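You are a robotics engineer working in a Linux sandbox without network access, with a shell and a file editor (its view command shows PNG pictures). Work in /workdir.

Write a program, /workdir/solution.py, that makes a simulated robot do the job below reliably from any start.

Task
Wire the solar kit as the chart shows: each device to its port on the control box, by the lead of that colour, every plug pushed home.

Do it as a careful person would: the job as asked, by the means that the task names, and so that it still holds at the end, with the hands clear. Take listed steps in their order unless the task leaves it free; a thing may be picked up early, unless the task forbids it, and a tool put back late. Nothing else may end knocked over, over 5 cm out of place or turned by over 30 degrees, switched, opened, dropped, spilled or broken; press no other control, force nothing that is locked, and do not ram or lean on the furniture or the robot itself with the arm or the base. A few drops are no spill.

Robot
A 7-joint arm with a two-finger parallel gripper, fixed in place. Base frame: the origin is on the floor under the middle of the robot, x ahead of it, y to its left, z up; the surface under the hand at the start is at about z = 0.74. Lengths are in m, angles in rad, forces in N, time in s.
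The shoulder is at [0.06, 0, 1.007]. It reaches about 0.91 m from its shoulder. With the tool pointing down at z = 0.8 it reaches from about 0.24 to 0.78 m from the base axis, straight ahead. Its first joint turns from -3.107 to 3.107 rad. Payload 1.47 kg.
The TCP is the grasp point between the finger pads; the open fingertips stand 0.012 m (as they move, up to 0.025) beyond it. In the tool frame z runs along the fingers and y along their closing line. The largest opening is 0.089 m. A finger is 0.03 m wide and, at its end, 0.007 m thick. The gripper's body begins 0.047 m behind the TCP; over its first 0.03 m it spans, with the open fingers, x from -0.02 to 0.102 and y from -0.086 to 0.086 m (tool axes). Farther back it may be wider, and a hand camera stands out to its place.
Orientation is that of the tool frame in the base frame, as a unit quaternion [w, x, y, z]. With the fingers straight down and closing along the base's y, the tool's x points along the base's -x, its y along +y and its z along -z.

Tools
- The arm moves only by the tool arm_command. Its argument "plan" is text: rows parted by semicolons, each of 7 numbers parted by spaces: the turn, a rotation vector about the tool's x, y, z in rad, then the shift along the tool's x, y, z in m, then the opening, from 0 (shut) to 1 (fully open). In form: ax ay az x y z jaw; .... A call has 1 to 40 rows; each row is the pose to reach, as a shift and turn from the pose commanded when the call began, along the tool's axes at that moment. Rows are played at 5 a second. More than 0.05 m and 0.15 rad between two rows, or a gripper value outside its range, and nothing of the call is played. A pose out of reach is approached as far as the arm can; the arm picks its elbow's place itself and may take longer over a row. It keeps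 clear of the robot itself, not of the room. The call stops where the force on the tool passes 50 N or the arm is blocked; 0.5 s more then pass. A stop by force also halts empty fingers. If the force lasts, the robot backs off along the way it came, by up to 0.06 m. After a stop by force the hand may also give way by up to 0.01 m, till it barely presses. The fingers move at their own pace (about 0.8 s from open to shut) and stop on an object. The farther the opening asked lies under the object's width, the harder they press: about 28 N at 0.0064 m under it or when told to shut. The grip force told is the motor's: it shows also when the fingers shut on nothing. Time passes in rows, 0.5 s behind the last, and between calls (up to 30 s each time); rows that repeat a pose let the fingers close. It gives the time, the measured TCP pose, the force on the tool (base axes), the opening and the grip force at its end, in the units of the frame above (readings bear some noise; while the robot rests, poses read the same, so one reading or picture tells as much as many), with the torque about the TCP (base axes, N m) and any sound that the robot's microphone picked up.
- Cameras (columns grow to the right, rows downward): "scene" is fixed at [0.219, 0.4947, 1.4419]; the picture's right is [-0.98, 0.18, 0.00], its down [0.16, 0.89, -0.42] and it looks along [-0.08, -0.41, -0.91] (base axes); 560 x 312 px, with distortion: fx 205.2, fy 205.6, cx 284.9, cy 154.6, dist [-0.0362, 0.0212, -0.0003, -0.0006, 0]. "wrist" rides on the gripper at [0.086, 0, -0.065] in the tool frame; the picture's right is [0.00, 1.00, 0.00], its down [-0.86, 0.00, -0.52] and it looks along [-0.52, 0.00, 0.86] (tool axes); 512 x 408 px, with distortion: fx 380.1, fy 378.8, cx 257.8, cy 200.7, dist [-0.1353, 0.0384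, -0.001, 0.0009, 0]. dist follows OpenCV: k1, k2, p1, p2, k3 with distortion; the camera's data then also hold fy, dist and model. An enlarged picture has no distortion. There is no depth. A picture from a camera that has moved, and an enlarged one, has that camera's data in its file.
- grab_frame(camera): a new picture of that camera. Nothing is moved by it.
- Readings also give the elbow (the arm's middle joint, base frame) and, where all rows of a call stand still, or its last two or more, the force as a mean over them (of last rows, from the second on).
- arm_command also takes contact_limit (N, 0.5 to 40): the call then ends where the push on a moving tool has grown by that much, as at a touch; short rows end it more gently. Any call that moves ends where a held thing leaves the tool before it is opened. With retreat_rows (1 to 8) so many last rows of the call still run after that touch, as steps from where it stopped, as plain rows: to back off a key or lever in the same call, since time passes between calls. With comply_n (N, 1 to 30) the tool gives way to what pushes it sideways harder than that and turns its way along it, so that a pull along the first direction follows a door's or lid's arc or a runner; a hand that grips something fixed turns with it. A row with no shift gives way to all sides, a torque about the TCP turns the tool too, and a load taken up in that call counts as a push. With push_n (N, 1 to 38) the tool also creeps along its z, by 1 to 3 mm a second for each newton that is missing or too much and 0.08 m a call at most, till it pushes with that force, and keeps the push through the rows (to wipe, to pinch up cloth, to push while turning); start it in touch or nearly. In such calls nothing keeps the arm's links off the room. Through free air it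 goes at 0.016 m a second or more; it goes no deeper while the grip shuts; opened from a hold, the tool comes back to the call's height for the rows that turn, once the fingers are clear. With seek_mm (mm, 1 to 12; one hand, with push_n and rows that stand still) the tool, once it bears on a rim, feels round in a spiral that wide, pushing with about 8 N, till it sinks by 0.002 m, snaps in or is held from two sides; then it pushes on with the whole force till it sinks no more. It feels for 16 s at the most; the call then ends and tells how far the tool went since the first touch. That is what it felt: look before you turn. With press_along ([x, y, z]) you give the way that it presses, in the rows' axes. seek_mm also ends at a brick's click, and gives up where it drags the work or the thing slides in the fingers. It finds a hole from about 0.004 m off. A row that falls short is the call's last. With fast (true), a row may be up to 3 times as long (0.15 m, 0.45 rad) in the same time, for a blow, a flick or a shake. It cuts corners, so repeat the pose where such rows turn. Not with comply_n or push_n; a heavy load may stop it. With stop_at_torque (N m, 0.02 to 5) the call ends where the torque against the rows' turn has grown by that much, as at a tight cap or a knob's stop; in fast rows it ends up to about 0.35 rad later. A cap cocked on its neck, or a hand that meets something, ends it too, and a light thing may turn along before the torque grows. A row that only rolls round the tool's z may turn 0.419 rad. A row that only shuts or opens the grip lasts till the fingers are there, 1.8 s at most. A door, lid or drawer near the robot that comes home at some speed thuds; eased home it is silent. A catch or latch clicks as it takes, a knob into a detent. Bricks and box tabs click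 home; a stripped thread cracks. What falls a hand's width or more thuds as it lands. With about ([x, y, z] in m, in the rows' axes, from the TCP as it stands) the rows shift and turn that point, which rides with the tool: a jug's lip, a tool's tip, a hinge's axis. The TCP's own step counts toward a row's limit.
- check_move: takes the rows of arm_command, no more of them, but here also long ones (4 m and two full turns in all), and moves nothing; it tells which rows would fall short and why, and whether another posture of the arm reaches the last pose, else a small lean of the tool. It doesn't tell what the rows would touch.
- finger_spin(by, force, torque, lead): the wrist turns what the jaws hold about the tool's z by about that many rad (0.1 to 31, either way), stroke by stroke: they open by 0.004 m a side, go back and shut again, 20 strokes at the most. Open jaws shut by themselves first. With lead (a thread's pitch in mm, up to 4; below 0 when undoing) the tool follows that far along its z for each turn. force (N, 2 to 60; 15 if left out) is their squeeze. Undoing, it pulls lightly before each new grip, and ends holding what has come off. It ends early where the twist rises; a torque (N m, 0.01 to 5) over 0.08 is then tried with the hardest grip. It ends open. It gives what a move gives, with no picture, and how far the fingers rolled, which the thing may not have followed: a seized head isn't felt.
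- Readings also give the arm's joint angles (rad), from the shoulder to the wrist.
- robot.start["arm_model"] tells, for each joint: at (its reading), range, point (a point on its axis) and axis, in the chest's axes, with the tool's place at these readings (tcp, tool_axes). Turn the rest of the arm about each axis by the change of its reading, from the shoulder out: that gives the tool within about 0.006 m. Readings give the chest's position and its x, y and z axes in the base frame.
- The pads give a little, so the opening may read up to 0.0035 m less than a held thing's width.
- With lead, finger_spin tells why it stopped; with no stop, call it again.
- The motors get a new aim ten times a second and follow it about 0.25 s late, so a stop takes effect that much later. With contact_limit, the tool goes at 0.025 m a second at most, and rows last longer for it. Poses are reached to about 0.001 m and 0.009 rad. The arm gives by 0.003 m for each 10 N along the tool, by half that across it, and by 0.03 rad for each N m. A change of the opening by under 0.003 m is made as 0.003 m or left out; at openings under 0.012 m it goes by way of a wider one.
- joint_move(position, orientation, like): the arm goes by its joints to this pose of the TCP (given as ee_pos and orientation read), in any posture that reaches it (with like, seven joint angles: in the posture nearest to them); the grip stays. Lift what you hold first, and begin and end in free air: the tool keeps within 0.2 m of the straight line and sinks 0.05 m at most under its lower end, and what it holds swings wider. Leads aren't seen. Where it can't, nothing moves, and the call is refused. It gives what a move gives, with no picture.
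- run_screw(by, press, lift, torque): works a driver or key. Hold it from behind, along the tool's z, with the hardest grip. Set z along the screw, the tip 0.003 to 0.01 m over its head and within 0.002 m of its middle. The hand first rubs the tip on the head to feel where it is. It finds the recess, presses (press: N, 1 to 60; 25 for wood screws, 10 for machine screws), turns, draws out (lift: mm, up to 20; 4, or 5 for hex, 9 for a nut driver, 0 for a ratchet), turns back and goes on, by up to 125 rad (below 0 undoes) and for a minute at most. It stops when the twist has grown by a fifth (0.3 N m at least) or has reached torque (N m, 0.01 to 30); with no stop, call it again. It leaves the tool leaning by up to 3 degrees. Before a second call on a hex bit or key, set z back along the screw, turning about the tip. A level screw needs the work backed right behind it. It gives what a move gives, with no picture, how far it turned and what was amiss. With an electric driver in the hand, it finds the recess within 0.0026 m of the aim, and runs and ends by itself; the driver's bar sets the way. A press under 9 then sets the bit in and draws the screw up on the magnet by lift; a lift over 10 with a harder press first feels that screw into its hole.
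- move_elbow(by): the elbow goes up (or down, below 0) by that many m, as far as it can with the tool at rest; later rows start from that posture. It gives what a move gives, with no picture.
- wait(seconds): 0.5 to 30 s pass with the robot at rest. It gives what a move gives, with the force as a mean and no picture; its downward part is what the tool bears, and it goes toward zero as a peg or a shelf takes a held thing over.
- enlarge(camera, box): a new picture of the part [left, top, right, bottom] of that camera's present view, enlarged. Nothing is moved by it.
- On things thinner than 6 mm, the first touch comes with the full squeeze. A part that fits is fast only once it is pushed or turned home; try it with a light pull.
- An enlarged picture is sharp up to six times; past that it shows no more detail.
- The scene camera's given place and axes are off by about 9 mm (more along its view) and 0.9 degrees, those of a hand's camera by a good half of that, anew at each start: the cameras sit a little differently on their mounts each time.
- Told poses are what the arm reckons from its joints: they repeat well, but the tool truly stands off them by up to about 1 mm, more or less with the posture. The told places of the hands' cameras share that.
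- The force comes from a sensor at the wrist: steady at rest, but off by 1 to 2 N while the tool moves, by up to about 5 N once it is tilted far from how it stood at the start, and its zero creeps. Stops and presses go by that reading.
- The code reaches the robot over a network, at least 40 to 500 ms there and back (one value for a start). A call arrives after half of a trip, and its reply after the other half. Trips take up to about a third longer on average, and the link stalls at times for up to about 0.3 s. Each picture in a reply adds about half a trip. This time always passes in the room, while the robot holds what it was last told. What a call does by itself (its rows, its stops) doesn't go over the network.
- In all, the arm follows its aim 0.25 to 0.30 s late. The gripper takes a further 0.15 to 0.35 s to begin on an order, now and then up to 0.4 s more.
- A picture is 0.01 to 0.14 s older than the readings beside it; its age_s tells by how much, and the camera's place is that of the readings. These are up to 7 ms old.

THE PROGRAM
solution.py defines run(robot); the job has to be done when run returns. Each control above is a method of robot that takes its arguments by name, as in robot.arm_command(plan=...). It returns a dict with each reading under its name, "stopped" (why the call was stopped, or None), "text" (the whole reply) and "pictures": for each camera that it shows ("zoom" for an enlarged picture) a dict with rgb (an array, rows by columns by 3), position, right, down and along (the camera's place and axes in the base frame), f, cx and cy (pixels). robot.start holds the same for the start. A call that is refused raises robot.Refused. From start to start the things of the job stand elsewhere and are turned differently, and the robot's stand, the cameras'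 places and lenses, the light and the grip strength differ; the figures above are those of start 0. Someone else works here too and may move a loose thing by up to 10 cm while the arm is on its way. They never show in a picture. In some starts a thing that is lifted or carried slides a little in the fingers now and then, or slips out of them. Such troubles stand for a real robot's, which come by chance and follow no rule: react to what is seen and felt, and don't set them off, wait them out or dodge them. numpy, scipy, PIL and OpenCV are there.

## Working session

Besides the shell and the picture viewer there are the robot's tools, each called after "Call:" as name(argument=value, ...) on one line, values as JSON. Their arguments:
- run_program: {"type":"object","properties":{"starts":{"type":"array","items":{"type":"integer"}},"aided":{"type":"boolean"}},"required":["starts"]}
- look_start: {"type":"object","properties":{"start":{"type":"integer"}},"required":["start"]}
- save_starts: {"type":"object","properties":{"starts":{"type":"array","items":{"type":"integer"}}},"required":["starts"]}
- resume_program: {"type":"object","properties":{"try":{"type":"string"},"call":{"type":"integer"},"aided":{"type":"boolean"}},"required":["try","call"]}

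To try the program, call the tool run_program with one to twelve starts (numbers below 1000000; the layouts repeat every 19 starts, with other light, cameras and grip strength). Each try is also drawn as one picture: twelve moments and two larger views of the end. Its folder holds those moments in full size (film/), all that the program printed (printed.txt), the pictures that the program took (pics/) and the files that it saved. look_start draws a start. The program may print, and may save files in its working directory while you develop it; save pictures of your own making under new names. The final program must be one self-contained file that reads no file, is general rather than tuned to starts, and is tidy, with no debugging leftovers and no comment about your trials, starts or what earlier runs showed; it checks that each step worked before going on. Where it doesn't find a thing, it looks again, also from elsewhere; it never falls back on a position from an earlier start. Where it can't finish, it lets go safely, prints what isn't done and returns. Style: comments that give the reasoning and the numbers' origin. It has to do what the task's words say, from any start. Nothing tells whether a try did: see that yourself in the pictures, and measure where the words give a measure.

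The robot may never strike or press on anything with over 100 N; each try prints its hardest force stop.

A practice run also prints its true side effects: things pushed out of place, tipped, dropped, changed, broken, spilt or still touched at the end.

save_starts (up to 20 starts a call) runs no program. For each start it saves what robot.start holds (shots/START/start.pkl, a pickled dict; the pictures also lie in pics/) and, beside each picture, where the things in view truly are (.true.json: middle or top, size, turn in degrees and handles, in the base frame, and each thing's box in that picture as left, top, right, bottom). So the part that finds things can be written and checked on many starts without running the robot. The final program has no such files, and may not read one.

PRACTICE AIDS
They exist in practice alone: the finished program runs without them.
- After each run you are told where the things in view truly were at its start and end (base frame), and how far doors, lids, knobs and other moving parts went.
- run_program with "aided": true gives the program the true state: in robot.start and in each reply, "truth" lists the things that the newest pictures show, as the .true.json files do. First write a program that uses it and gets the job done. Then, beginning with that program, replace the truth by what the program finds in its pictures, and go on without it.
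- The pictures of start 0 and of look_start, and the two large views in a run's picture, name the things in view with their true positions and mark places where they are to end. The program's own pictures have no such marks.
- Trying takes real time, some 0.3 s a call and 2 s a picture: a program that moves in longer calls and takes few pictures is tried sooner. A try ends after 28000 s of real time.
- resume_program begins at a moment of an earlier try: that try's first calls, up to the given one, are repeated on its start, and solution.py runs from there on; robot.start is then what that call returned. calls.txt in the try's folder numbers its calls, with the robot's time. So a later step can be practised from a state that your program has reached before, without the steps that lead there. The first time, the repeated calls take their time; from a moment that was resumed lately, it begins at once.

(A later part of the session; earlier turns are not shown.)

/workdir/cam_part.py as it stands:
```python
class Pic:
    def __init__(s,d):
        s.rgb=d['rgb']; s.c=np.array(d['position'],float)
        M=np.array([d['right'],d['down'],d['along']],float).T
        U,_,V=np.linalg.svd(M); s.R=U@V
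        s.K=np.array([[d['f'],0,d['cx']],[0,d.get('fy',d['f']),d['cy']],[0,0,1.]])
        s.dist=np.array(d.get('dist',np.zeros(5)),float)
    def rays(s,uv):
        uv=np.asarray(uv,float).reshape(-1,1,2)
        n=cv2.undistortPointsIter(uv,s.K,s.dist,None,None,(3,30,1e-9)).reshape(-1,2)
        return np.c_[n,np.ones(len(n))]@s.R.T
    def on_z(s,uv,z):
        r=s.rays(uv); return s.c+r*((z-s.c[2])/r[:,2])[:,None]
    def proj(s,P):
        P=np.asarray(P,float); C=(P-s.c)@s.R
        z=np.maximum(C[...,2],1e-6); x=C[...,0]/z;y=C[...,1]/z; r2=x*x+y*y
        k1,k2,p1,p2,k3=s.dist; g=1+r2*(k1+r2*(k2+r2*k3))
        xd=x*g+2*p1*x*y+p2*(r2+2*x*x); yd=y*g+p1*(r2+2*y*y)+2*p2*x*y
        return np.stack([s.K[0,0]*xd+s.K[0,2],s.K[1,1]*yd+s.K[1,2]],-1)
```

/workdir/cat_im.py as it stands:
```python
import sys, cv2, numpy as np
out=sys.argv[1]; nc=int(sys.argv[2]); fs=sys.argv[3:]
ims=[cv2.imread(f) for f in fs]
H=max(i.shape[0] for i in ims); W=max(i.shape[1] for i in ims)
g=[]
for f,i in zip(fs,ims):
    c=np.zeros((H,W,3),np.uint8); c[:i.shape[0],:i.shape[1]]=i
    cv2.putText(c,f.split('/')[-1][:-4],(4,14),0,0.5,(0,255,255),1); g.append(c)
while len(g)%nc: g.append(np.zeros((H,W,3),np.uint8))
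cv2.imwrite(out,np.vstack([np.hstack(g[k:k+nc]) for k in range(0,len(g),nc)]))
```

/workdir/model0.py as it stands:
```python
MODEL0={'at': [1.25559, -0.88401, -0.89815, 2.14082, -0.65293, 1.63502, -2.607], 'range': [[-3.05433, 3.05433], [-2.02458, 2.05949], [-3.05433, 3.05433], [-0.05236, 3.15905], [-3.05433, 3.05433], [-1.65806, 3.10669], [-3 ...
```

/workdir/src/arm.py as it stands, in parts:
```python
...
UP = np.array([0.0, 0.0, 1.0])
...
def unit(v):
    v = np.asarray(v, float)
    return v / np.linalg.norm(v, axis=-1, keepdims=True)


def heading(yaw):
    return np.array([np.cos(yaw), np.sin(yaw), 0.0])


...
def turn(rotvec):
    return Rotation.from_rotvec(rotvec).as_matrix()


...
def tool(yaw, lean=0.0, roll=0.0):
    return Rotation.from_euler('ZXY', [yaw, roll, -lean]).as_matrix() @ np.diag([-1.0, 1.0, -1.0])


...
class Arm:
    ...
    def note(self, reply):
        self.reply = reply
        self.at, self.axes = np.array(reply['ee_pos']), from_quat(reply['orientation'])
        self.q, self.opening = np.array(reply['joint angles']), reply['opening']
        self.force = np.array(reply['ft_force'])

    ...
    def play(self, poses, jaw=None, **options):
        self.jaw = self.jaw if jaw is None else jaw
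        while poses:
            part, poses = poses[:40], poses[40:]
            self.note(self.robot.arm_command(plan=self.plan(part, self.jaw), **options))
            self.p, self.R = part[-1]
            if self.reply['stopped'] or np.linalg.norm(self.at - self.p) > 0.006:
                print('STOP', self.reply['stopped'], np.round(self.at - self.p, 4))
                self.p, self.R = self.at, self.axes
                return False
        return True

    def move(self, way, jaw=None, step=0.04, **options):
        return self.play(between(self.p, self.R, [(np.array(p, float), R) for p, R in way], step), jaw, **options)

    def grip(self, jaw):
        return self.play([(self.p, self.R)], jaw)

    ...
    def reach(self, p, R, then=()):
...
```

View /workdir/v/a.png

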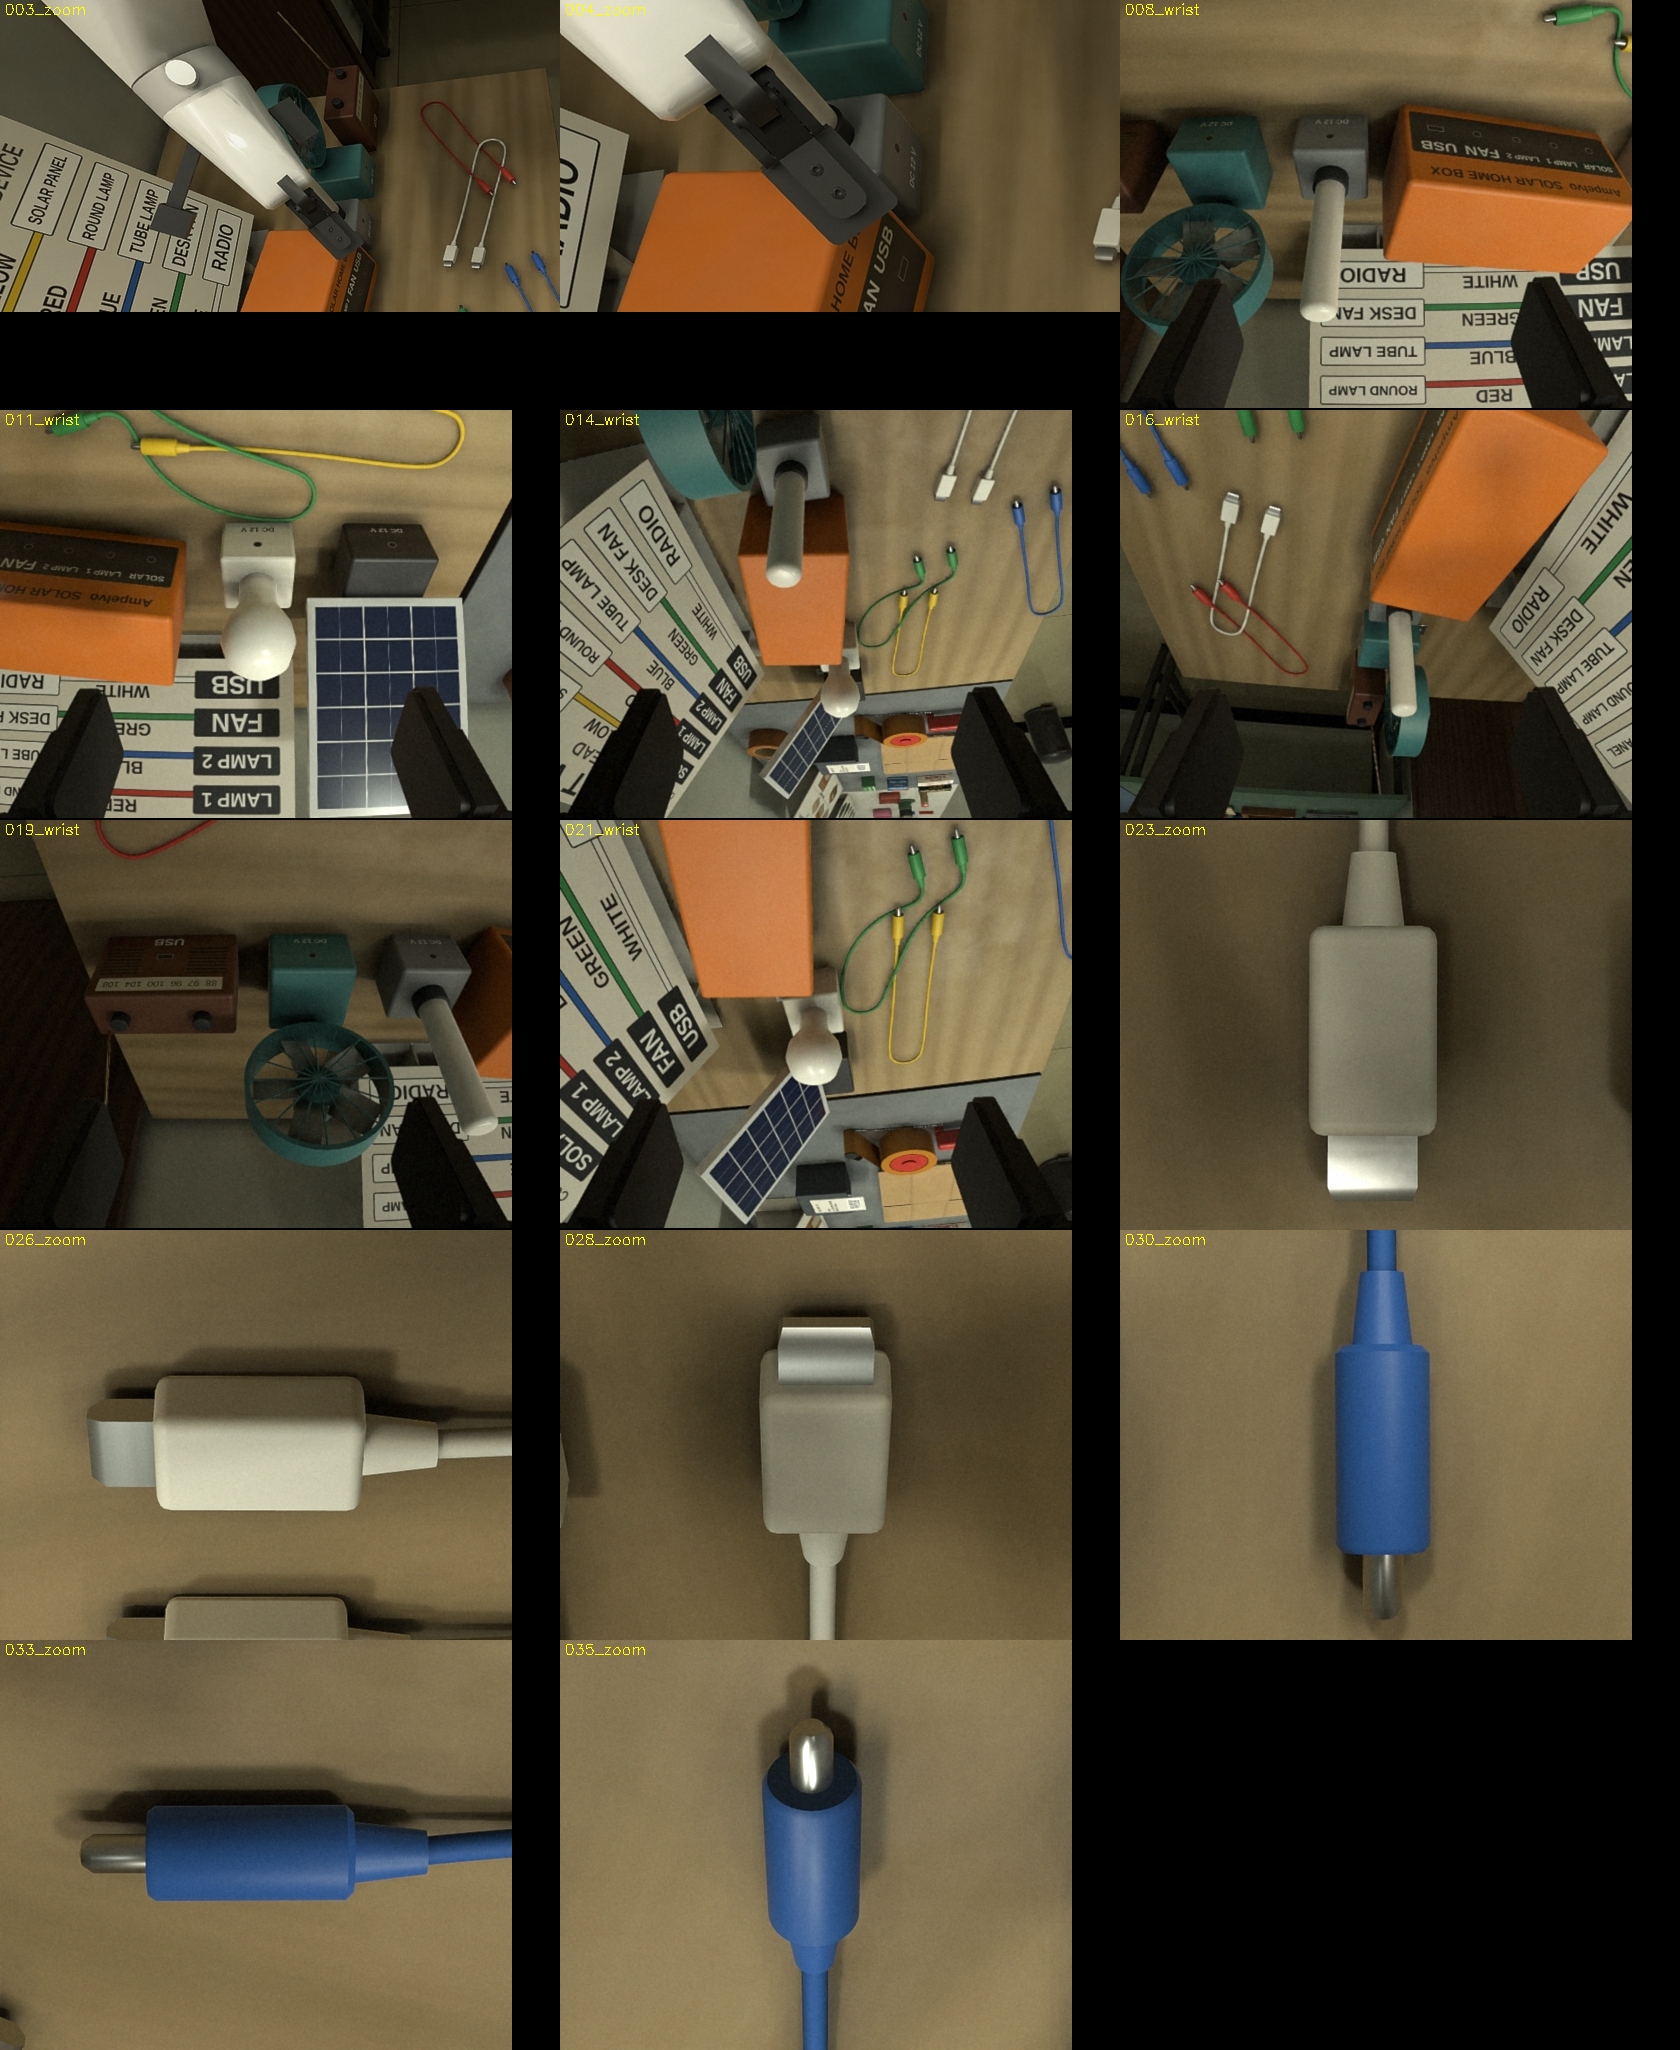

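```bash
cd /workdir; cat > t4.py <<'E'
exec(open('src/arm.py').read()); exec(open('cam_part.py').read())
np.set_printoptions(precision=4,suppress=True,linewidth=150)
S=pickle.load(open('runs/009_start0/shots.pkl','rb'))
x=np.load('he0.npy')
def mk(d):
    p=Pic(d); p.c=p.c+p.R@x[:3]; p.R=p.R@turn(x[3:]); return p
def rect(p,o,e1,e2,w,h,res,grid=0.01):
    a=(np.arange(w)-(w-1)/2)*res; b=(np.arange(h)-(h-1)/2)*res
    X=o+a[None,:,None]*e1+b[:,None,None]*e2
    uv=p.proj(X).astype(np.float32)
    im=cv2.remap(p.rgb,uv[...,0],uv[...,1],cv2.INTER_CUBIC)
    im=(255*(im/255.)**0.7).astype(np.uint8)
    for k in range(-30,31):
        c=(255,0,0) if k==0 else (0,255,255)
        u=int(round((w-1)/2+k*grid/res)); v=int(round((h-1)/2+k*grid/res))
        if 0<=u<w: im[::4,u]=c
        if 0<=v<h: im[v,::4]=c
    return im
s=S[0]; a=rect(Pic(s['pic']),s['p']-0.1*s['R'][:,2],s['R'][:,0],s['R'][:,2],700,800,0.0004)
b=rect(mk(S[8]['pic']),np.array([0.429,0.027,0.7475]),heading(np.radians(76)),heading(np.radians(-14)),700,400,0.0001,0.005)
c=rect(mk(S[11]['pic']),np.array([0.335,0.083,0.7465]),heading(np.radians(-71)),heading(np.radians(-161)),700,400,0.0001,0.005)
cv2.imwrite('v/a.png',np.hstack([a,np.vstack([b,c])])[:,:,::-1])
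def tri(o):
    A=np.zeros((3,3));b=np.zeros(3);L=[]
    for i,u,v in o:
        p=mk(S[i]['pic']); d=unit(p.rays([(u,v)])[0]); M=np.eye(3)-np.outer(d,d); A+=M;b+=M@p.c; L.append((M,p.c))
    X=np.linalg.solve(A,b); return X,[round(1000*float(np.linalg.norm(M@(X-c))),1) for M,c in L],[round(float(np.linalg.norm(X-c)),3) for M,c in L]
print('tube top',tri([(2,1319-1120,308),(4,785-560,573-410),(5,1404-1120,706-410),(6,482,1122-820)]))
print('bulb centre',tri([(3,258,643-410),(7,814-560,1058-820),(4,842-560,700-410)]))
print('panel corners',tri([(3,306,599-410),(7,797-560,1075-820)]),tri([(3,309,816-410),(7,702-560,1176-820)]))
print('fan hub',tri([(2,1198-1120,260),(6,321,1082-820)]))
E
python3 t4.py
```

```text
tube top (array([ 0.5861, -0.0389,  0.923 ]), [0.6, 0.4, 0.6, 0.4], [0.272, 0.272, 0.39, 0.313])
bulb centre (array([0.5845, 0.2996, 0.8616]), [1.0, 1.8, 1.9], [0.298, 0.404, 0.585])
panel corners (array([0.6073, 0.3523, 0.8158]), [19.7, 19.7], [0.349, 0.477]) (array([0.71  , 0.3448, 0.9621]), [0.8, 0.8], [0.376, 0.421])
fan hub (array([ 0.6049, -0.1482,  0.8731]), [0.7, 0.7], [0.344, 0.313])
```

View /workdir/v/a.png

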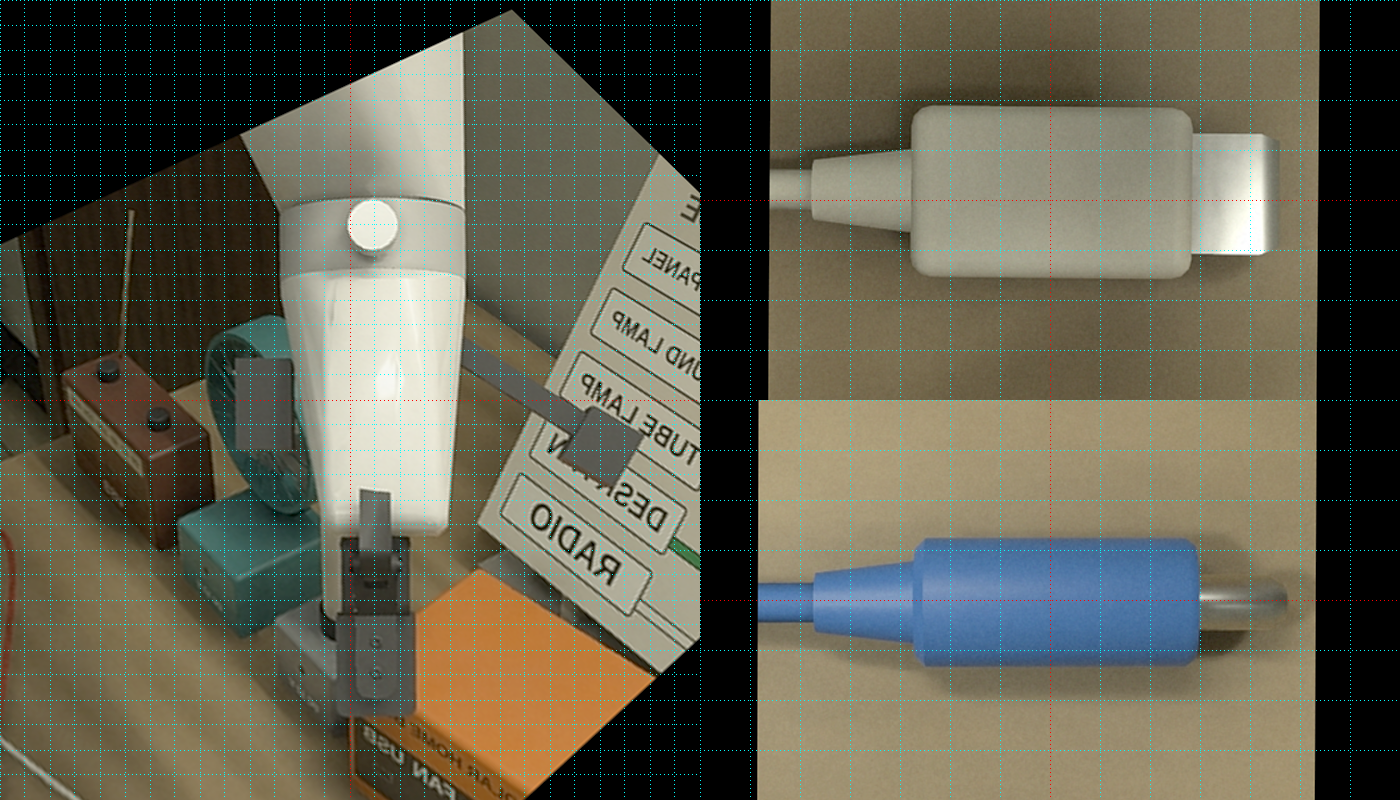

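```bash
cd /workdir; python3 - <<'E'
s=open('src/arm.py').read()
s=s.replace("if self.reply['stopped'] or np.linalg.norm(self.at - self.p) > 0.006:","if self.reply['stopped']:")
open('src/arm.py','w').write(s)
E
cat > ex8.py <<'E'
def run(robot):
    np.set_printoptions(precision=4,suppress=True,linewidth=150)
    a=Arm(robot); shots=[]
    def snap(cam,X,half):
        g=robot.grab_frame(camera=cam); u,v=Pic(g['pictures'][cam]).proj(np.array(X))
        z=robot.enlarge(camera=cam,box=[int(u-half),int(v-half*0.8),int(u+half),int(v+half*0.8)])
        shots.append(dict(p=a.at,R=a.axes,pic=g['pictures'][cam],zoom=z['pictures']['zoom'],truth=g.get('truth')))
        print('   ',[ (t['centre'],t['yaw'],t['tilt']) for t in z.get('truth',[]) if t['name'] in (name,'control box')])
    L=0.3
    for name,c,yaw,sock,syaw,shd in (('green plug',(0.455,0.155,0.7465),-78,(0.5522,0.0896,0.775),-9.4,0.015),('white plug',(0.429,0.027,0.7455),76,(0.554,-0.28,0.775),0,0.014)):
        c=np.array(c); yaw=np.radians(yaw); d=heading(yaw); sock=np.array(sock); n=heading(np.radians(syaw))
        back=0.026
        g=c+d*(shd-back); g[2]=0.7685
        R=tool(yaw,L); Ri=tool(np.radians(syaw),L)
        home=sock-n*back+UP*(g[2]-c[2]); pre=home-n*0.019
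        a.reach(g+UP*0.08,R,[(g,R),(g+UP*0.05,R),(pre-n*0.04+UP*0.02,Ri),(home,Ri)])
        a.move([(g+UP*0.02,R)],jaw=0.028)
        a.move([(g,R)],contact_limit=8); print(a.at,a.force,a.reply['stopped'])
        a.grip(0.0); print(a.opening,a.force,a.reply['finger_force'])
        a.move([(g+UP*0.05,R)]); snap('wrist',c+UP*0.05,70)
        a.move([(pre-n*0.04+UP*0.02,Ri),(pre,Ri)]); snap('wrist',sock-n*0.02,70)
        for k in range(0,16):
            x=0.008+k*0.0015
            a.move([(pre+n*x,Ri)]*2); print(k,round(x,4),a.at-pre,a.force,a.reply['ft_torque'],a.opening,[l for l in a.reply['text'].split('\n') if 'sound' in l or 'click' in l or 'hear' in l])
            if k in (2,6,10): snap('wrist',sock-n*0.02,70)
            if a.force[0]<-38 or a.reply['stopped']: break
        snap('wrist',sock-n*0.02,70)
        a.move([(a.at,Ri)]); print(a.force)
        a.grip(0.026); a.move([(a.p-n*0.01+UP*0.08,Ri)])
        snap('wrist',sock-n*0.02,50); snap('scene',sock-n*0.12,100)
    pickle.dump(shots,open('shots.pkl','wb'))
E
cat src/arm.py cam_part.py ex8.py > solution.py
```

```text
(no output)
```

Call:
run_program(starts=[0], aided=true)

```text
start 0: the program crashed; ended at 70 s after 82 calls; force stops 0; side effects: none; picture: runs/010_start0/film.png
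truly, at the start (base frame, m): yellow lead middle [0.465, 0.361, 0.742]; yellow plug middle [0.433, 0.226, 0.747], turned 176.0 degrees; yellow plug middle [0.477, 0.222, 0.747], turned 176.0 degrees; red lead middle [0.416, -0.225, 0.743]; red plug middle [0.327, -0.114, 0.747], turned 29.0 degrees; red plug middle [0.368, -0.096, 0.747], turned 32.0 degrees; blue lead middle [0.269, 0.205, 0.742]; blue plug middle [0.293, 0.068, 0.746], turned -161.0 degrees; blue plug middle [0.335, 0.083, 0.746], turned -161.0 degrees; green lead middle [0.491, 0.258, 0.743]; green plug middle [0.411, 0.145, 0.746], turned -168.0 degrees; green plug middle [0.455, 0.155, 0.746], turned -168.0 degrees; white lead middle [0.373, -0.1, 0.743]; white plug middle [0.385, 0.038, 0.745], turned -14.0 degrees; white plug middle [0.429, 0.027, 0.745], turned -14.0 degrees; control box middle [0.613, 0.119, 0.793], turned -99.0 degrees
truly, at the end (base frame, m): yellow lead middle [0.466, 0.362, 0.742]; yellow plug middle [0.43, 0.226, 0.746], turned 172.0 degrees; yellow plug middle [0.481, 0.224, 0.747], turned 177.0 degrees; red lead middle [0.368, -0.25, 0.745]; red plug middle [0.319, -0.116, 0.747], turned 11.0 degrees; red plug middle [0.367, -0.116, 0.747], turned 16.0 degrees; blue lead middle [0.269, 0.205, 0.742]; blue plug middle [0.293, 0.068, 0.746], turned -161.0 degrees; blue plug middle [0.335, 0.083, 0.746], turned -161.0 degrees; green lead middle [0.492, 0.217, 0.75]; green plug middle [0.403, 0.129, 0.747], turned -156.0 degrees; green plug middle [0.539, 0.092, 0.776], turned -99.0 degrees; white lead middle [0.376, -0.176, 0.748]; white plug middle [0.387, 0.028, 0.745], turned -10.0 degrees; white plug middle [0.54, -0.28, 0.775], turned -90.0 degrees; control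 box middle [0.613, 0.119, 0.793], turned -99.0 degrees
03  0.0006] [-2.6  0.7  4.7] [-0.01, -0.03, 0.02] 0.0173 []
    [([0.387, 0.028, 0.745], -9.0, 90), ([0.532, -0.28, 0.775], -90.0, 92), ([0.613, 0.119, 0.793], -99.0, 0)]
3 0.0125 [ 0.0114 -0.0002  0.0005] [-1.8  0.2  0.7] [0.03, 0.11, 0.02] 0.0173 []
4 0.014 [ 0.0121 -0.0003  0.0007] [-3.1 -0.3  0.6] [0.03, 0.11, 0.0] 0.0173 []
5 0.0155 [ 0.0128 -0.0004  0.0005] [-5.2  0.8  1.4] [0.05, 0.15, 0.02] 0.0173 []
6 0.017 [ 0.013  -0.0004  0.0006] [-8.4  2.4  2.6] [0.08, 0.17, 0.07] 0.0173 []
    [([0.387, 0.028, 0.745], -9.0, 90), ([0.534, -0.28, 0.775], -90.0, 91), ([0.613, 0.119, 0.793], -99.0, 0)]
7 0.0185 [ 0.0142 -0.0003  0.0009] [-8.6  2.7  2.5] [0.09, 0.15, 0.1] 0.0173 []
8 0.02 [ 0.0145 -0.0003  0.0009] [-10.6   3.5   3.4] [0.1, 0.18, 0.11] 0.0173 []
9 0.0215 [ 0.0148 -0.0003  0.0007] [-12.2   4.4   4.2] [0.1, 0.19, 0.13] 0.0173 []
10 0.023 [ 0.0153 -0.0002  0.0007] [-13.8   3.9   4.7] [0.1, 0.22, 0.12] 0.0173 []
    [([0.387, 0.028, 0.745], -9.0, 90), ([0.537, -0.28, 0.776], -90.0, 91), ([0.613, 0.119, 0.793], -99.0, 0)]
11 0.0245 [ 0.0194 -0.0002  0.0007] [-8.7  2.5  2.8] [0.08, 0.19, 0.05] 0.0173 ['heard: snap']
12 0.026 [ 0.0195 -0.0002  0.0008] [-12.3   4.4   4.4] [0.1, 0.24, 0.07] 0.0173 []
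13 0.0275 [ 0.0195 -0.0002  0.0009] [-13.9   4.1   4.7] [0.09, 0.29, 0.06] 0.0173 []
14 0.029 [ 0.0196 -0.0002  0.0009] [-18.7   6.3   8.4] [0.15, 0.32, 0.09] 0.0173 []
15 0.0305 [ 0.0197 -0.0003  0.001 ] [-20.7   7.3   9.2] [0.19, 0.36, 0.1] 0.0173 []
    [([0.387, 0.028, 0.745], -10.0, 90), ([0.541, -0.28, 0.776], -90.0, 91), ([0.613, 0.119, 0.793], -99.0, 0)]
[-0.6 -0.1 -1. ]
    [([0.387, 0.028, 0.745], -10.0, 90), ([0.54, -0.28, 0.775], -90.0, 92), ([0.613, 0.119, 0.793], -99.0, 0)]
Traceback (most recent call last):
  File "solution.py", line 219, in run
    snap('wrist',sock-n*0.02,50); snap('scene',sock-n*0.12,100)
                                  ~~~~^^^^^^^^^^^^^^^^^^^^^^^^^
  File "solution.py", line 195, in snap
    z=robot.enlarge(camera=cam,box=[int(u-half),int(v-half*0.8),int(u+half),int(v+half*0.8)])
Refused: -9 is not a number from 0 to 312
```

```bash
cd /workdir; R=$(ls -d runs/* | tail -1); cat $R/printed.txt ; python3 cat_im.py v/a.png 4 $R/pics/*zoom.png
```

```text
reach [0.453 0.166 0.848] room 0.36 [ 1.05  0.12 -0.54  2.29 -0.3   0.86 -1.06] [ 1.04  0.12 -0.53  2.29 -0.3   0.87 -1.06] 2.6
[0.4525 0.166  0.7685] [ 0.  -0.3  0.3] None
0.0131 [-0.2 -0.3  0.2] 27.8
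    [([0.411, 0.145, 0.747], -168.0, 90), ([0.456, 0.155, 0.797], -167.0, 90), ([0.613, 0.119, 0.793], -99.0, 0)]
    [([0.403, 0.129, 0.747], -157.0, 90), ([0.519, 0.095, 0.775], -99.0, 90), ([0.613, 0.119, 0.793], -99.0, 0)]
0 0.008 [ 0.0082 -0.0008 -0.0004] [ 0.3 -0.2 -0.1] [0.03, 0.05, 0.01] 0.0128 []
1 0.0095 [ 0.0091 -0.0012 -0.0003] [ 0.4  0.  -0.2] [0.0, 0.05, 0.0] 0.0128 []
2 0.011 [ 0.0108 -0.0015  0.0004] [-0.7  0.3 -0.2] [0.0, 0.06, 0.01] 0.0128 []
    [([0.403, 0.129, 0.747], -157.0, 90), ([0.53, 0.094, 0.776], -99.0, 90), ([0.613, 0.119, 0.793], -99.0, 0)]
3 0.0125 [ 0.0118 -0.0017  0.0004] [-1.9  0.3  0.1] [0.02, 0.09, 0.01] 0.0128 []
4 0.014 [ 0.0122 -0.0019  0.0002] [-3.9  0.7  0.8] [0.02, 0.13, 0.01] 0.0128 []
5 0.0155 [ 0.0135 -0.0022  0.0002] [-4.1  1.2  0.8] [0.01, 0.1, 0.02] 0.0128 []
6 0.017 [ 0.0142 -0.002  -0.0002] [-5.4  1.4  1.3] [0.02, 0.14, 0.02] 0.0128 []
    [([0.403, 0.129, 0.747], -157.0, 90), ([0.533, 0.093, 0.775], -99.0, 92), ([0.613, 0.119, 0.793], -99.0, 0)]
7 0.0185 [ 0.0147 -0.0021 -0.0002] [-7.   1.6  1.2] [0.03, 0.15, 0.02] 0.0128 []
8 0.02 [ 0.0153 -0.0024 -0.0007] [-8.2  1.4  0.9] [0.05, 0.2, 0.02] 0.0128 []
9 0.0215 [ 0.0157 -0.0024 -0.0012] [-8.9  1.4  0.3] [0.06, 0.24, 0.02] 0.0128 []
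10 0.023 [ 0.0161 -0.0023 -0.0014] [-12.7   1.8   1.7] [0.06, 0.29, 0.0] 0.0128 []
    [([0.403, 0.129, 0.747], -157.0, 90), ([0.535, 0.093, 0.774], -99.0, 94), ([0.613, 0.119, 0.793], -99.0, 0)]
11 0.0245 [ 0.0163 -0.0024 -0.0016] [-14.7   2.1   2.6] [0.07, 0.35, 0.01] 0.0128 []
12 0.026 [ 0.0168 -0.0026 -0.0022] [-16.3   2.6   3. ] [0.07, 0.37, -0.01] 0.0128 []
13 0.0275 [ 0.021  -0.0033 -0.0017] [-10.7   2.5   0.8] [0.04, 0.3, 0.02] 0.0128 ['heard: snap']
14 0.029 [ 0.021  -0.0033 -0.0017] [-13.1   2.5   2.2] [0.04, 0.29, 0.01] 0.0128 []
15 0.0305 [ 0.0218 -0.0033 -0.002 ] [-15.3   2.6   2.3] [0.05, 0.31, 0.01] 0.0128 []
    [([0.403, 0.129, 0.747], -156.0, 90), ([0.539, 0.092, 0.776], -99.0, 90), ([0.613, 0.119, 0.793], -99.0, 0)]
[ 0.6  0.6 -3.5]
    [([0.403, 0.129, 0.747], -156.0, 90), ([0.539, 0.092, 0.776], -99.0, 90), ([0.613, 0.119, 0.793], -99.0, 0)]
    [([0.403, 0.129, 0.747], -156.0, 90), ([0.539, 0.092, 0.776], -99.0, 90), ([0.613, 0.119, 0.793], -99.0, 0)]
reach [0.426 0.015 0.848] room 0.31 [-1.4  -0.55  1.27  2.56  1.01  1.04  0.98] [-1.37 -0.5   1.25  2.56  0.97  1.    1.  ] 38.4
[0.4259 0.0149 0.7686] [0.3 0.1 0.1] None
0.0173 [0.4 0.  0. ] 28.1
    [([0.385, 0.038, 0.745], -14.0, 90), ([0.429, 0.027, 0.796], -14.0, 90), ([0.613, 0.119, 0.793], -99.0, 0)]
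    [([0.386, 0.028, 0.745], -7.0, 90), ([0.522, -0.28, 0.774], -89.0, 90), ([0.613, 0.119, 0.793], -99.0, 0)]
0 0.008 [ 0.0077 -0.0005 -0.0002] [ 0.3  0.  -0.2] [0.01, 0.06, 0.0] 0.0173 []
1 0.0095 [ 0.01    0.0002 -0.0002] [ 0.2  0.  -0.1] [0.0, 0.05, 0.0] 0.0173 []
2 0.011 [ 0.0103 -0.0003  0.0006] [-2.6  0.7  4.7] [-0.01, -0.03, 0.02] 0.0173 []
    [([0.387, 0.028, 0.745], -9.0, 90), ([0.532, -0.28, 0.775], -90.0, 92), ([0.613, 0.119, 0.793], -99.0, 0)]
3 0.0125 [ 0.0114 -0.0002  0.0005] [-1.8  0.2  0.7] [0.03, 0.11, 0.02] 0.0173 []
4 0.014 [ 0.0121 -0.0003  0.0007] [-3.1 -0.3  0.6] [0.03, 0.11, 0.0] 0.0173 []
5 0.0155 [ 0.0128 -0.0004  0.0005] [-5.2  0.8  1.4] [0.05, 0.15, 0.02] 0.0173 []
6 0.017 [ 0.013  -0.0004  0.0006] [-8.4  2.4  2.6] [0.08, 0.17, 0.07] 0.0173 []
    [([0.387, 0.028, 0.745], -9.0, 90), ([0.534, -0.28, 0.775], -90.0, 91), ([0.613, 0.119, 0.793], -99.0, 0)]
7 0.0185 [ 0.0142 -0.0003  0.0009] [-8.6  2.7  2.5] [0.09, 0.15, 0.1] 0.0173 []
8 0.02 [ 0.0145 -0.0003  0.0009] [-10.6   3.5   3.4] [0.1, 0.18, 0.11] 0.0173 []
9 0.0215 [ 0.0148 -0.0003  0.0007] [-12.2   4.4   4.2] [0.1, 0.19, 0.13] 0.0173 []
10 0.023 [ 0.0153 -0.0002  0.0007] [-13.8   3.9   4.7] [0.1, 0.22, 0.12] 0.0173 []
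    [([0.387, 0.028, 0.745], -9.0, 90), ([0.537, -0.28, 0.776], -90.0, 91), ([0.613, 0.119, 0.793], -99.0, 0)]
11 0.0245 [ 0.0194 -0.0002  0.0007] [-8.7  2.5  2.8] [0.08, 0.19, 0.05] 0.0173 ['heard: snap']
12 0.026 [ 0.0195 -0.0002  0.0008] [-12.3   4.4   4.4] [0.1, 0.24, 0.07] 0.0173 []
13 0.0275 [ 0.0195 -0.0002  0.0009] [-13.9   4.1   4.7] [0.09, 0.29, 0.06] 0.0173 []
14 0.029 [ 0.0196 -0.0002  0.0009] [-18.7   6.3   8.4] [0.15, 0.32, 0.09] 0.0173 []
15 0.0305 [ 0.0197 -0.0003  0.001 ] [-20.7   7.3   9.2] [0.19, 0.36, 0.1] 0.0173 []
    [([0.387, 0.028, 0.745], -10.0, 90), ([0.541, -0.28, 0.776], -90.0, 91), ([0.613, 0.119, 0.793], -99.0, 0)]
[-0.6 -0.1 -1. ]
    [([0.387, 0.028, 0.745], -10.0, 90), ([0.54, -0.28, 0.775], -90.0, 92), ([0.613, 0.119, 0.793], -99.0, 0)]
Traceback (most recent call last):
  File "solution.py", line 219, in run
    snap('wrist',sock-n*0.02,50); snap('scene',sock-n*0.12,100)
                                  ~~~~^^^^^^^^^^^^^^^^^^^^^^^^^
  File "solution.py", line 195, in snap
    z=robot.enlarge(camera=cam,box=[int(u-half),int(v-half*0.8),int(u+half),int(v+half*0.8)])
Refused: -9 is not a number from 0 to 312
```

View /workdir/v/a.png

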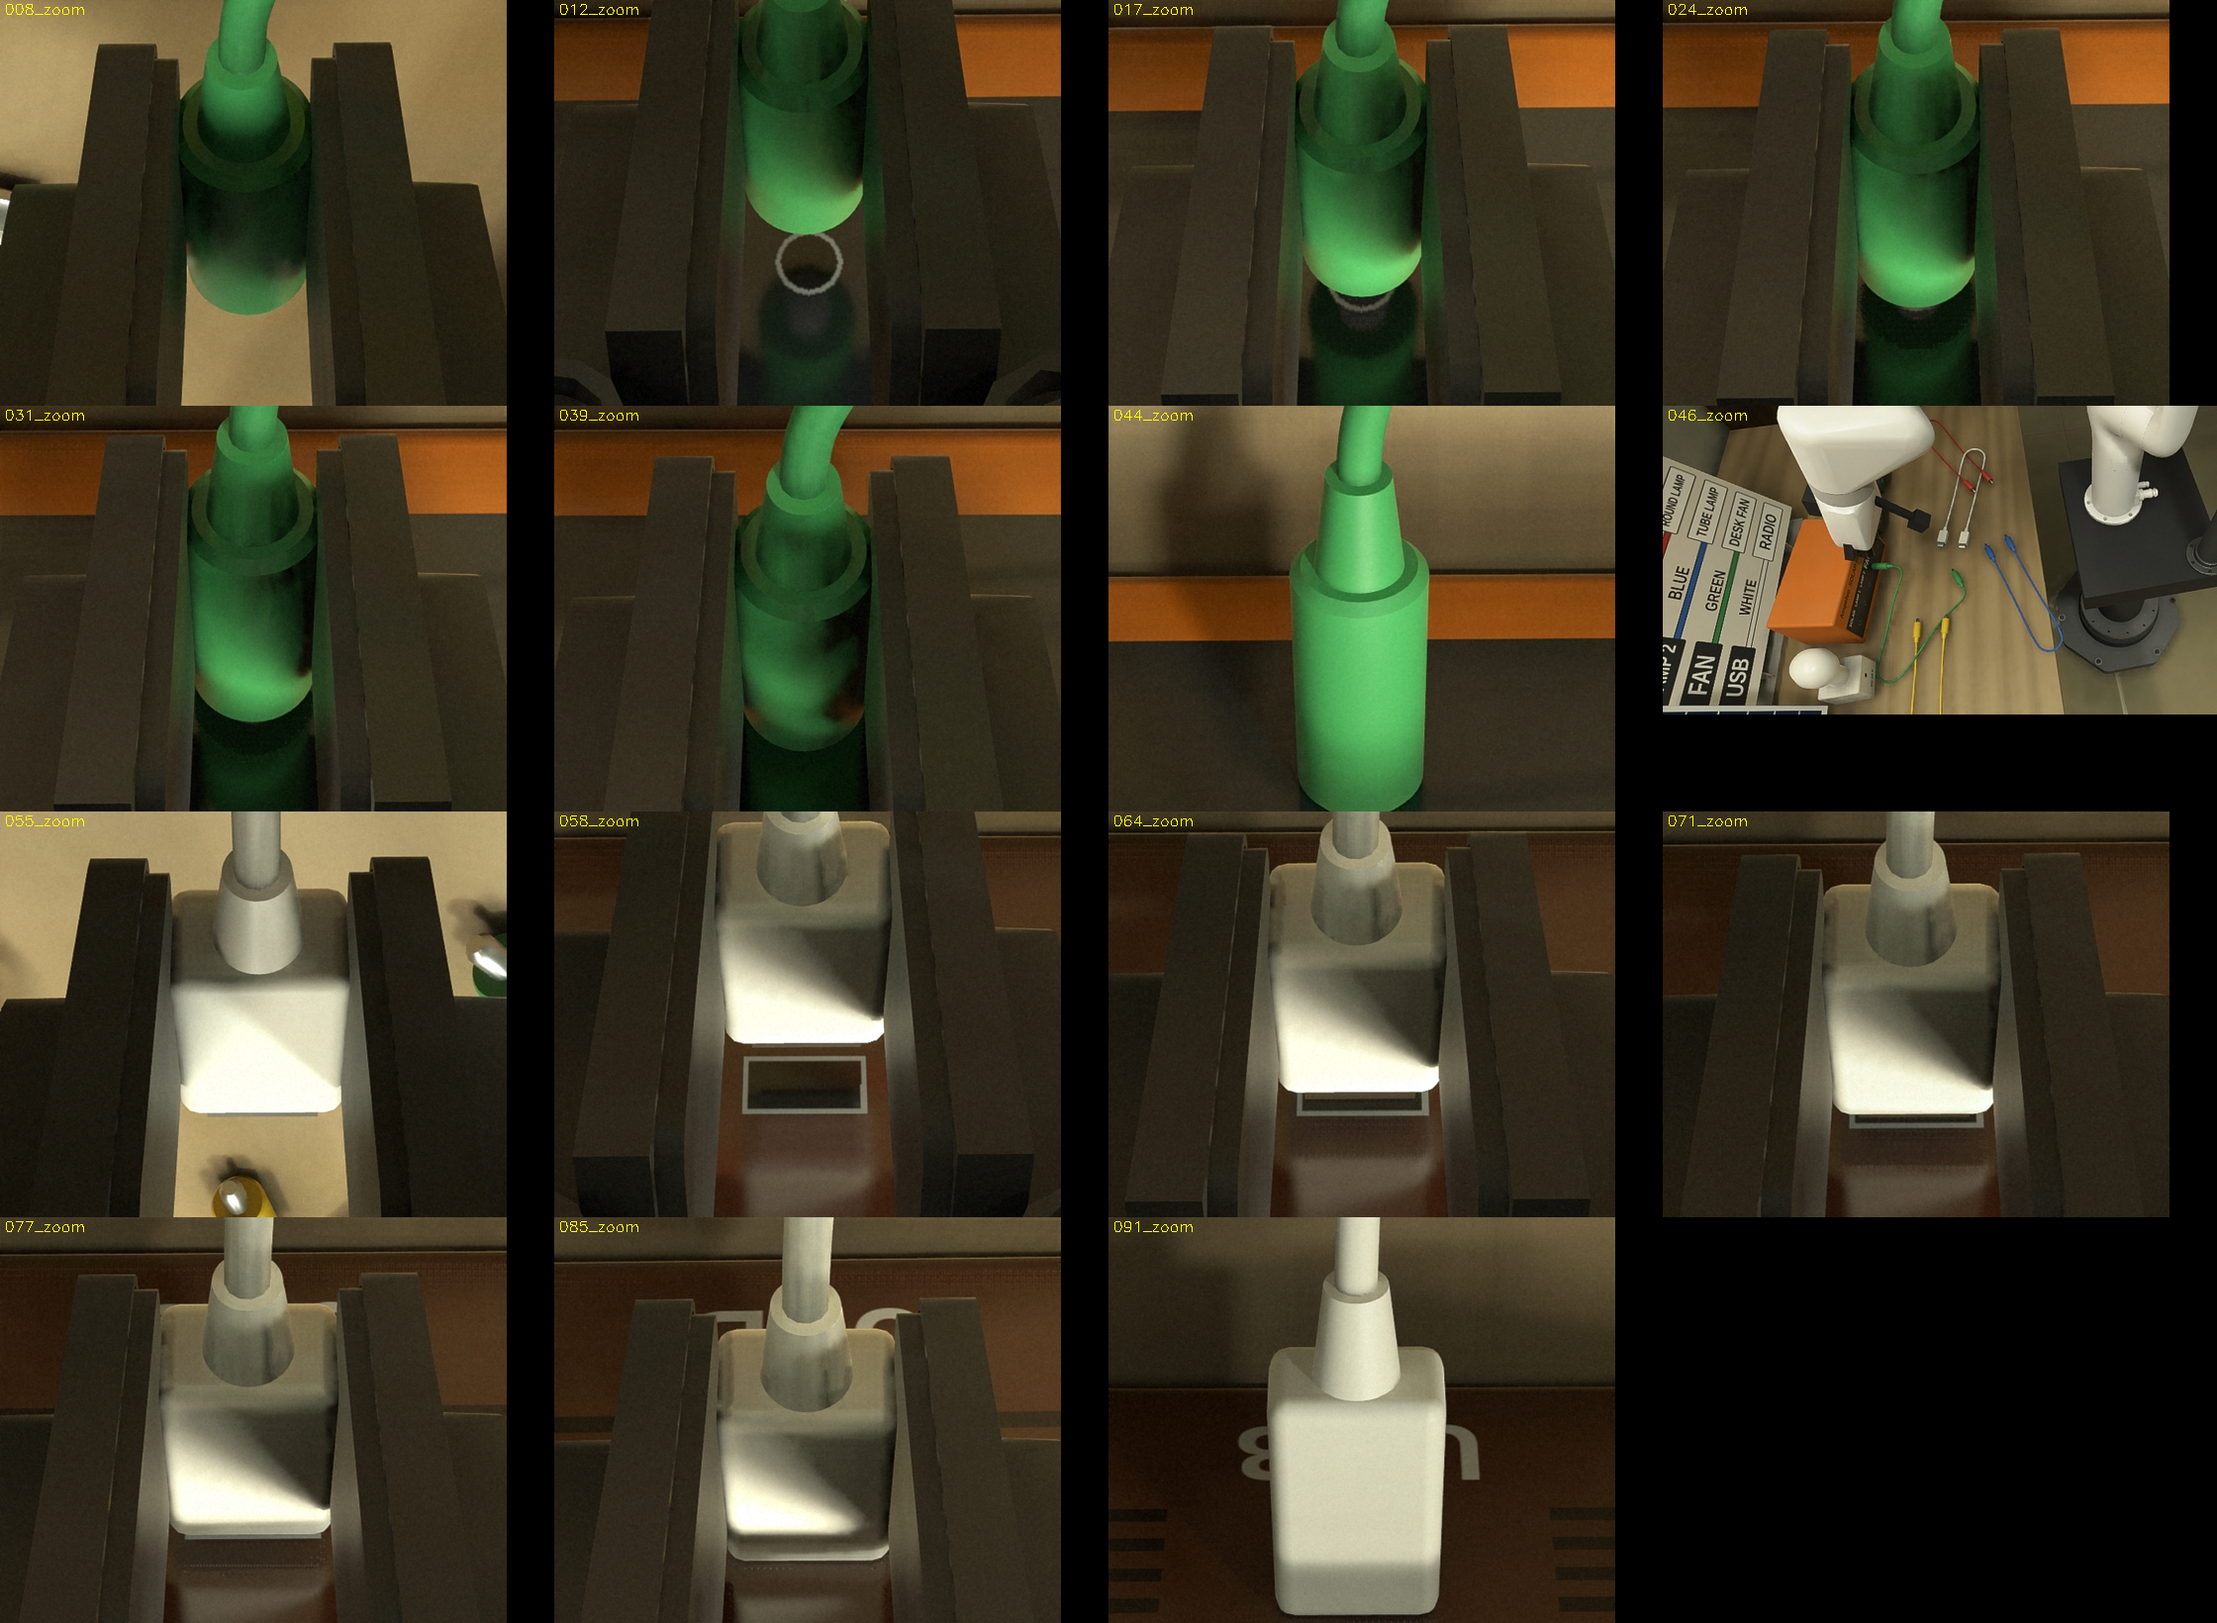

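```bash
cd /workdir; sed -n '1,14p;46,56p' runs/010_start0/calls.txt; cat > ex6.py <<'E'
def run(robot):
    np.set_printoptions(precision=4,suppress=True,linewidth=150)
    robot.start.setdefault('arm_model',MODEL0)
    a=Arm(robot); a.jaw=0.0
    def snap(cam,X,half):
        g=robot.grab_frame(camera=cam); u,v=Pic(g['pictures'][cam]).proj(np.array(X))
        z=robot.enlarge(camera=cam,box=[int(u-half),int(v-half*0.8),int(u+half),int(v+half*0.8)])
        print([ (t['centre'],t['yaw'],t['tilt']) for t in z.get('truth',[]) if t['name'] in (name,'control box')])
    L=0.3
    name,c,yaw,sock,syaw,shd=CASE
    sock=np.array(sock); n=heading(np.radians(syaw)); Ri=tool(np.radians(syaw),L)
    home=sock-n*0.026+UP*(0.7685-c[2]); pre=home-n*0.019
    a.move([(pre+n*0.007+OFF,Ri)]); snap('wrist',sock-[0.02,0,0],60); print(a.reply['t'])
    a.play([(a.p,a.R)]*3,push_n=26,seek_mm=4,press_along=[float(v) for v in Ri.T@n])
    print(a.reply['text'],a.at-home); snap('wrist',sock-[0.02,0,0],60)
    a.note(robot.wait(seconds=1)); print(a.at-home,a.force)
    a.p,a.R=a.at,a.axes
    a.grip(0.026); print(a.at-home,a.force); a.move([(a.p+[-0.01,0,0.08],Ri)]); print(a.at-a.p)
    snap('wrist',sock-[0.02,0,0],60)
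CASE=('green plug',(0.455,0.155,0.7465),-78,(0.5522,0.0896,0.775),-9.4,0.015)
OFF=np.array([0,0.002,-0.0015])
E
cat src/arm.py cam_part.py model0.py ex6.py > solution.py
```

```text
1 2.6 s joint_move
2 4.2 s arm_command
3 5.7 s arm_command
4 7.1 s arm_command
5 8.2 s arm_command
6 8.2 s grab_frame
7 8.4 s enlarge
8 11.5 s arm_command
9 11.6 s grab_frame
10 11.7 s enlarge
11 12.8 s arm_command
12 13.9 s arm_command
13 14.9 s arm_command
14 15.0 s grab_frame
46 44.0 s arm_command
47 44.1 s grab_frame
48 44.2 s enlarge
49 47.5 s arm_command
50 47.6 s grab_frame
51 47.7 s enlarge
52 48.8 s arm_command
53 49.9 s arm_command
54 50.9 s arm_command
55 51.0 s grab_frame
56 51.2 s enlarge
```

Call:
resume_program(try="010_start0", call=8, aided=true)

```text
start 0: the program ran to its end; ended at 23 s after 11 calls; force stops 0; side effects: none; picture: runs/011_start0/film.png
truly, at the start (base frame, m): yellow lead middle [0.465, 0.361, 0.742]; yellow plug middle [0.433, 0.226, 0.747], turned 176.0 degrees; yellow plug middle [0.477, 0.222, 0.747], turned 176.0 degrees; red lead middle [0.416, -0.225, 0.743]; red plug middle [0.327, -0.114, 0.747], turned 29.0 degrees; red plug middle [0.368, -0.096, 0.747], turned 32.0 degrees; blue lead middle [0.269, 0.205, 0.742]; blue plug middle [0.293, 0.068, 0.746], turned -161.0 degrees; blue plug middle [0.335, 0.083, 0.746], turned -161.0 degrees; green lead middle [0.491, 0.258, 0.743]; green plug middle [0.411, 0.145, 0.746], turned -168.0 degrees; green plug middle [0.455, 0.155, 0.746], turned -168.0 degrees; white lead middle [0.373, -0.1, 0.743]; white plug middle [0.385, 0.038, 0.745], turned -14.0 degrees; white plug middle [0.429, 0.027, 0.745], turned -14.0 degrees; control box middle [0.613, 0.119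, 0.793], turned -99.0 degrees
truly, at the end (base frame, m): yellow lead middle [0.466, 0.362, 0.742]; yellow plug middle [0.43, 0.226, 0.746], turned 172.0 degrees; yellow plug middle [0.481, 0.224, 0.747], turned 177.0 degrees; red lead middle [0.416, -0.225, 0.743]; red plug middle [0.327, -0.114, 0.747], turned 29.0 degrees; red plug middle [0.368, -0.096, 0.747], turned 32.0 degrees; blue lead middle [0.269, 0.205, 0.742]; blue plug middle [0.293, 0.068, 0.746], turned -161.0 degrees; blue plug middle [0.335, 0.083, 0.746], turned -161.0 degrees; green lead middle [0.493, 0.218, 0.749]; green plug middle [0.403, 0.129, 0.747], turned -157.0 degrees; green plug middle [0.539, 0.092, 0.775], turned -100.0 degrees; white lead middle [0.373, -0.1, 0.743]; white plug middle [0.385, 0.038, 0.745], turned -14.0 degrees; white plug middle [0.429, 0.027, 0.745], turned -14.0 degrees; control box middle [0.614, 0.119, 0.793], turned -99.0 degrees
[([0.403, 0.129, 0.747], -157.0, 90), ([0.526, 0.096, 0.774], -99.0, 90), ([0.613, 0.119, 0.793], -99.0, 0)]
12.3
STOP stopped in row 3: it sank and bears again, or is held from two sides; the commanded pose is now the measured one [ 0.0184 -0.004   0.0005]
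t: 17.7
ee_pos: [0.5331, 0.0938, 0.796]
orientation: [0.062, 0.087, 0.994, -0.015]
ft_force: [-2.6, 0.3, 1.0]
mean force: [-12.11, 1.41, 1.74]
ft_torque: [0.0, 0.12, 0.01]
opening: 0.0128
finger_force: 27.9
joint angles: [0.517, 0.276, -0.3, 2.297, 0.028, 0.473, -2.761]
elbow: [0.179, 0.05, 1.275]
joints allow a turn about the tool's z of: [6.283, -0.349]
the tool went since the first touch: [0.0144, -0.0041, 0.0019]
chest position: [0.0001, -0.0, 1.0069]
chest axes: [[1.0, 0.0, 0.0001], [0.0, 1.0, 0.0], [-0.0001, 0.0, 1.0]]
heard: snap
stopped in row 3: it sank and bears again, or is held from two sides; the commanded pose is now the measured one [ 0.0066 -0.     -0.001 ]
[([0.403, 0.129, 0.747], -157.0, 90), ([0.539, 0.092, 0.775], -100.0, 92), ([0.614, 0.119, 0.793], -99.0, 0)]
[ 0.0065 -0.     -0.0011] [-3.   0.4  1.6]
[ 0.0069 -0.0001 -0.0014] [0.1 0.1 0.2]
[-0.0002 -0.0009 -0.0001]
[([0.403, 0.129, 0.747], -157.0, 90), ([0.539, 0.092, 0.775], -100.0, 92), ([0.614, 0.119, 0.793], -99.0, 0)]
```

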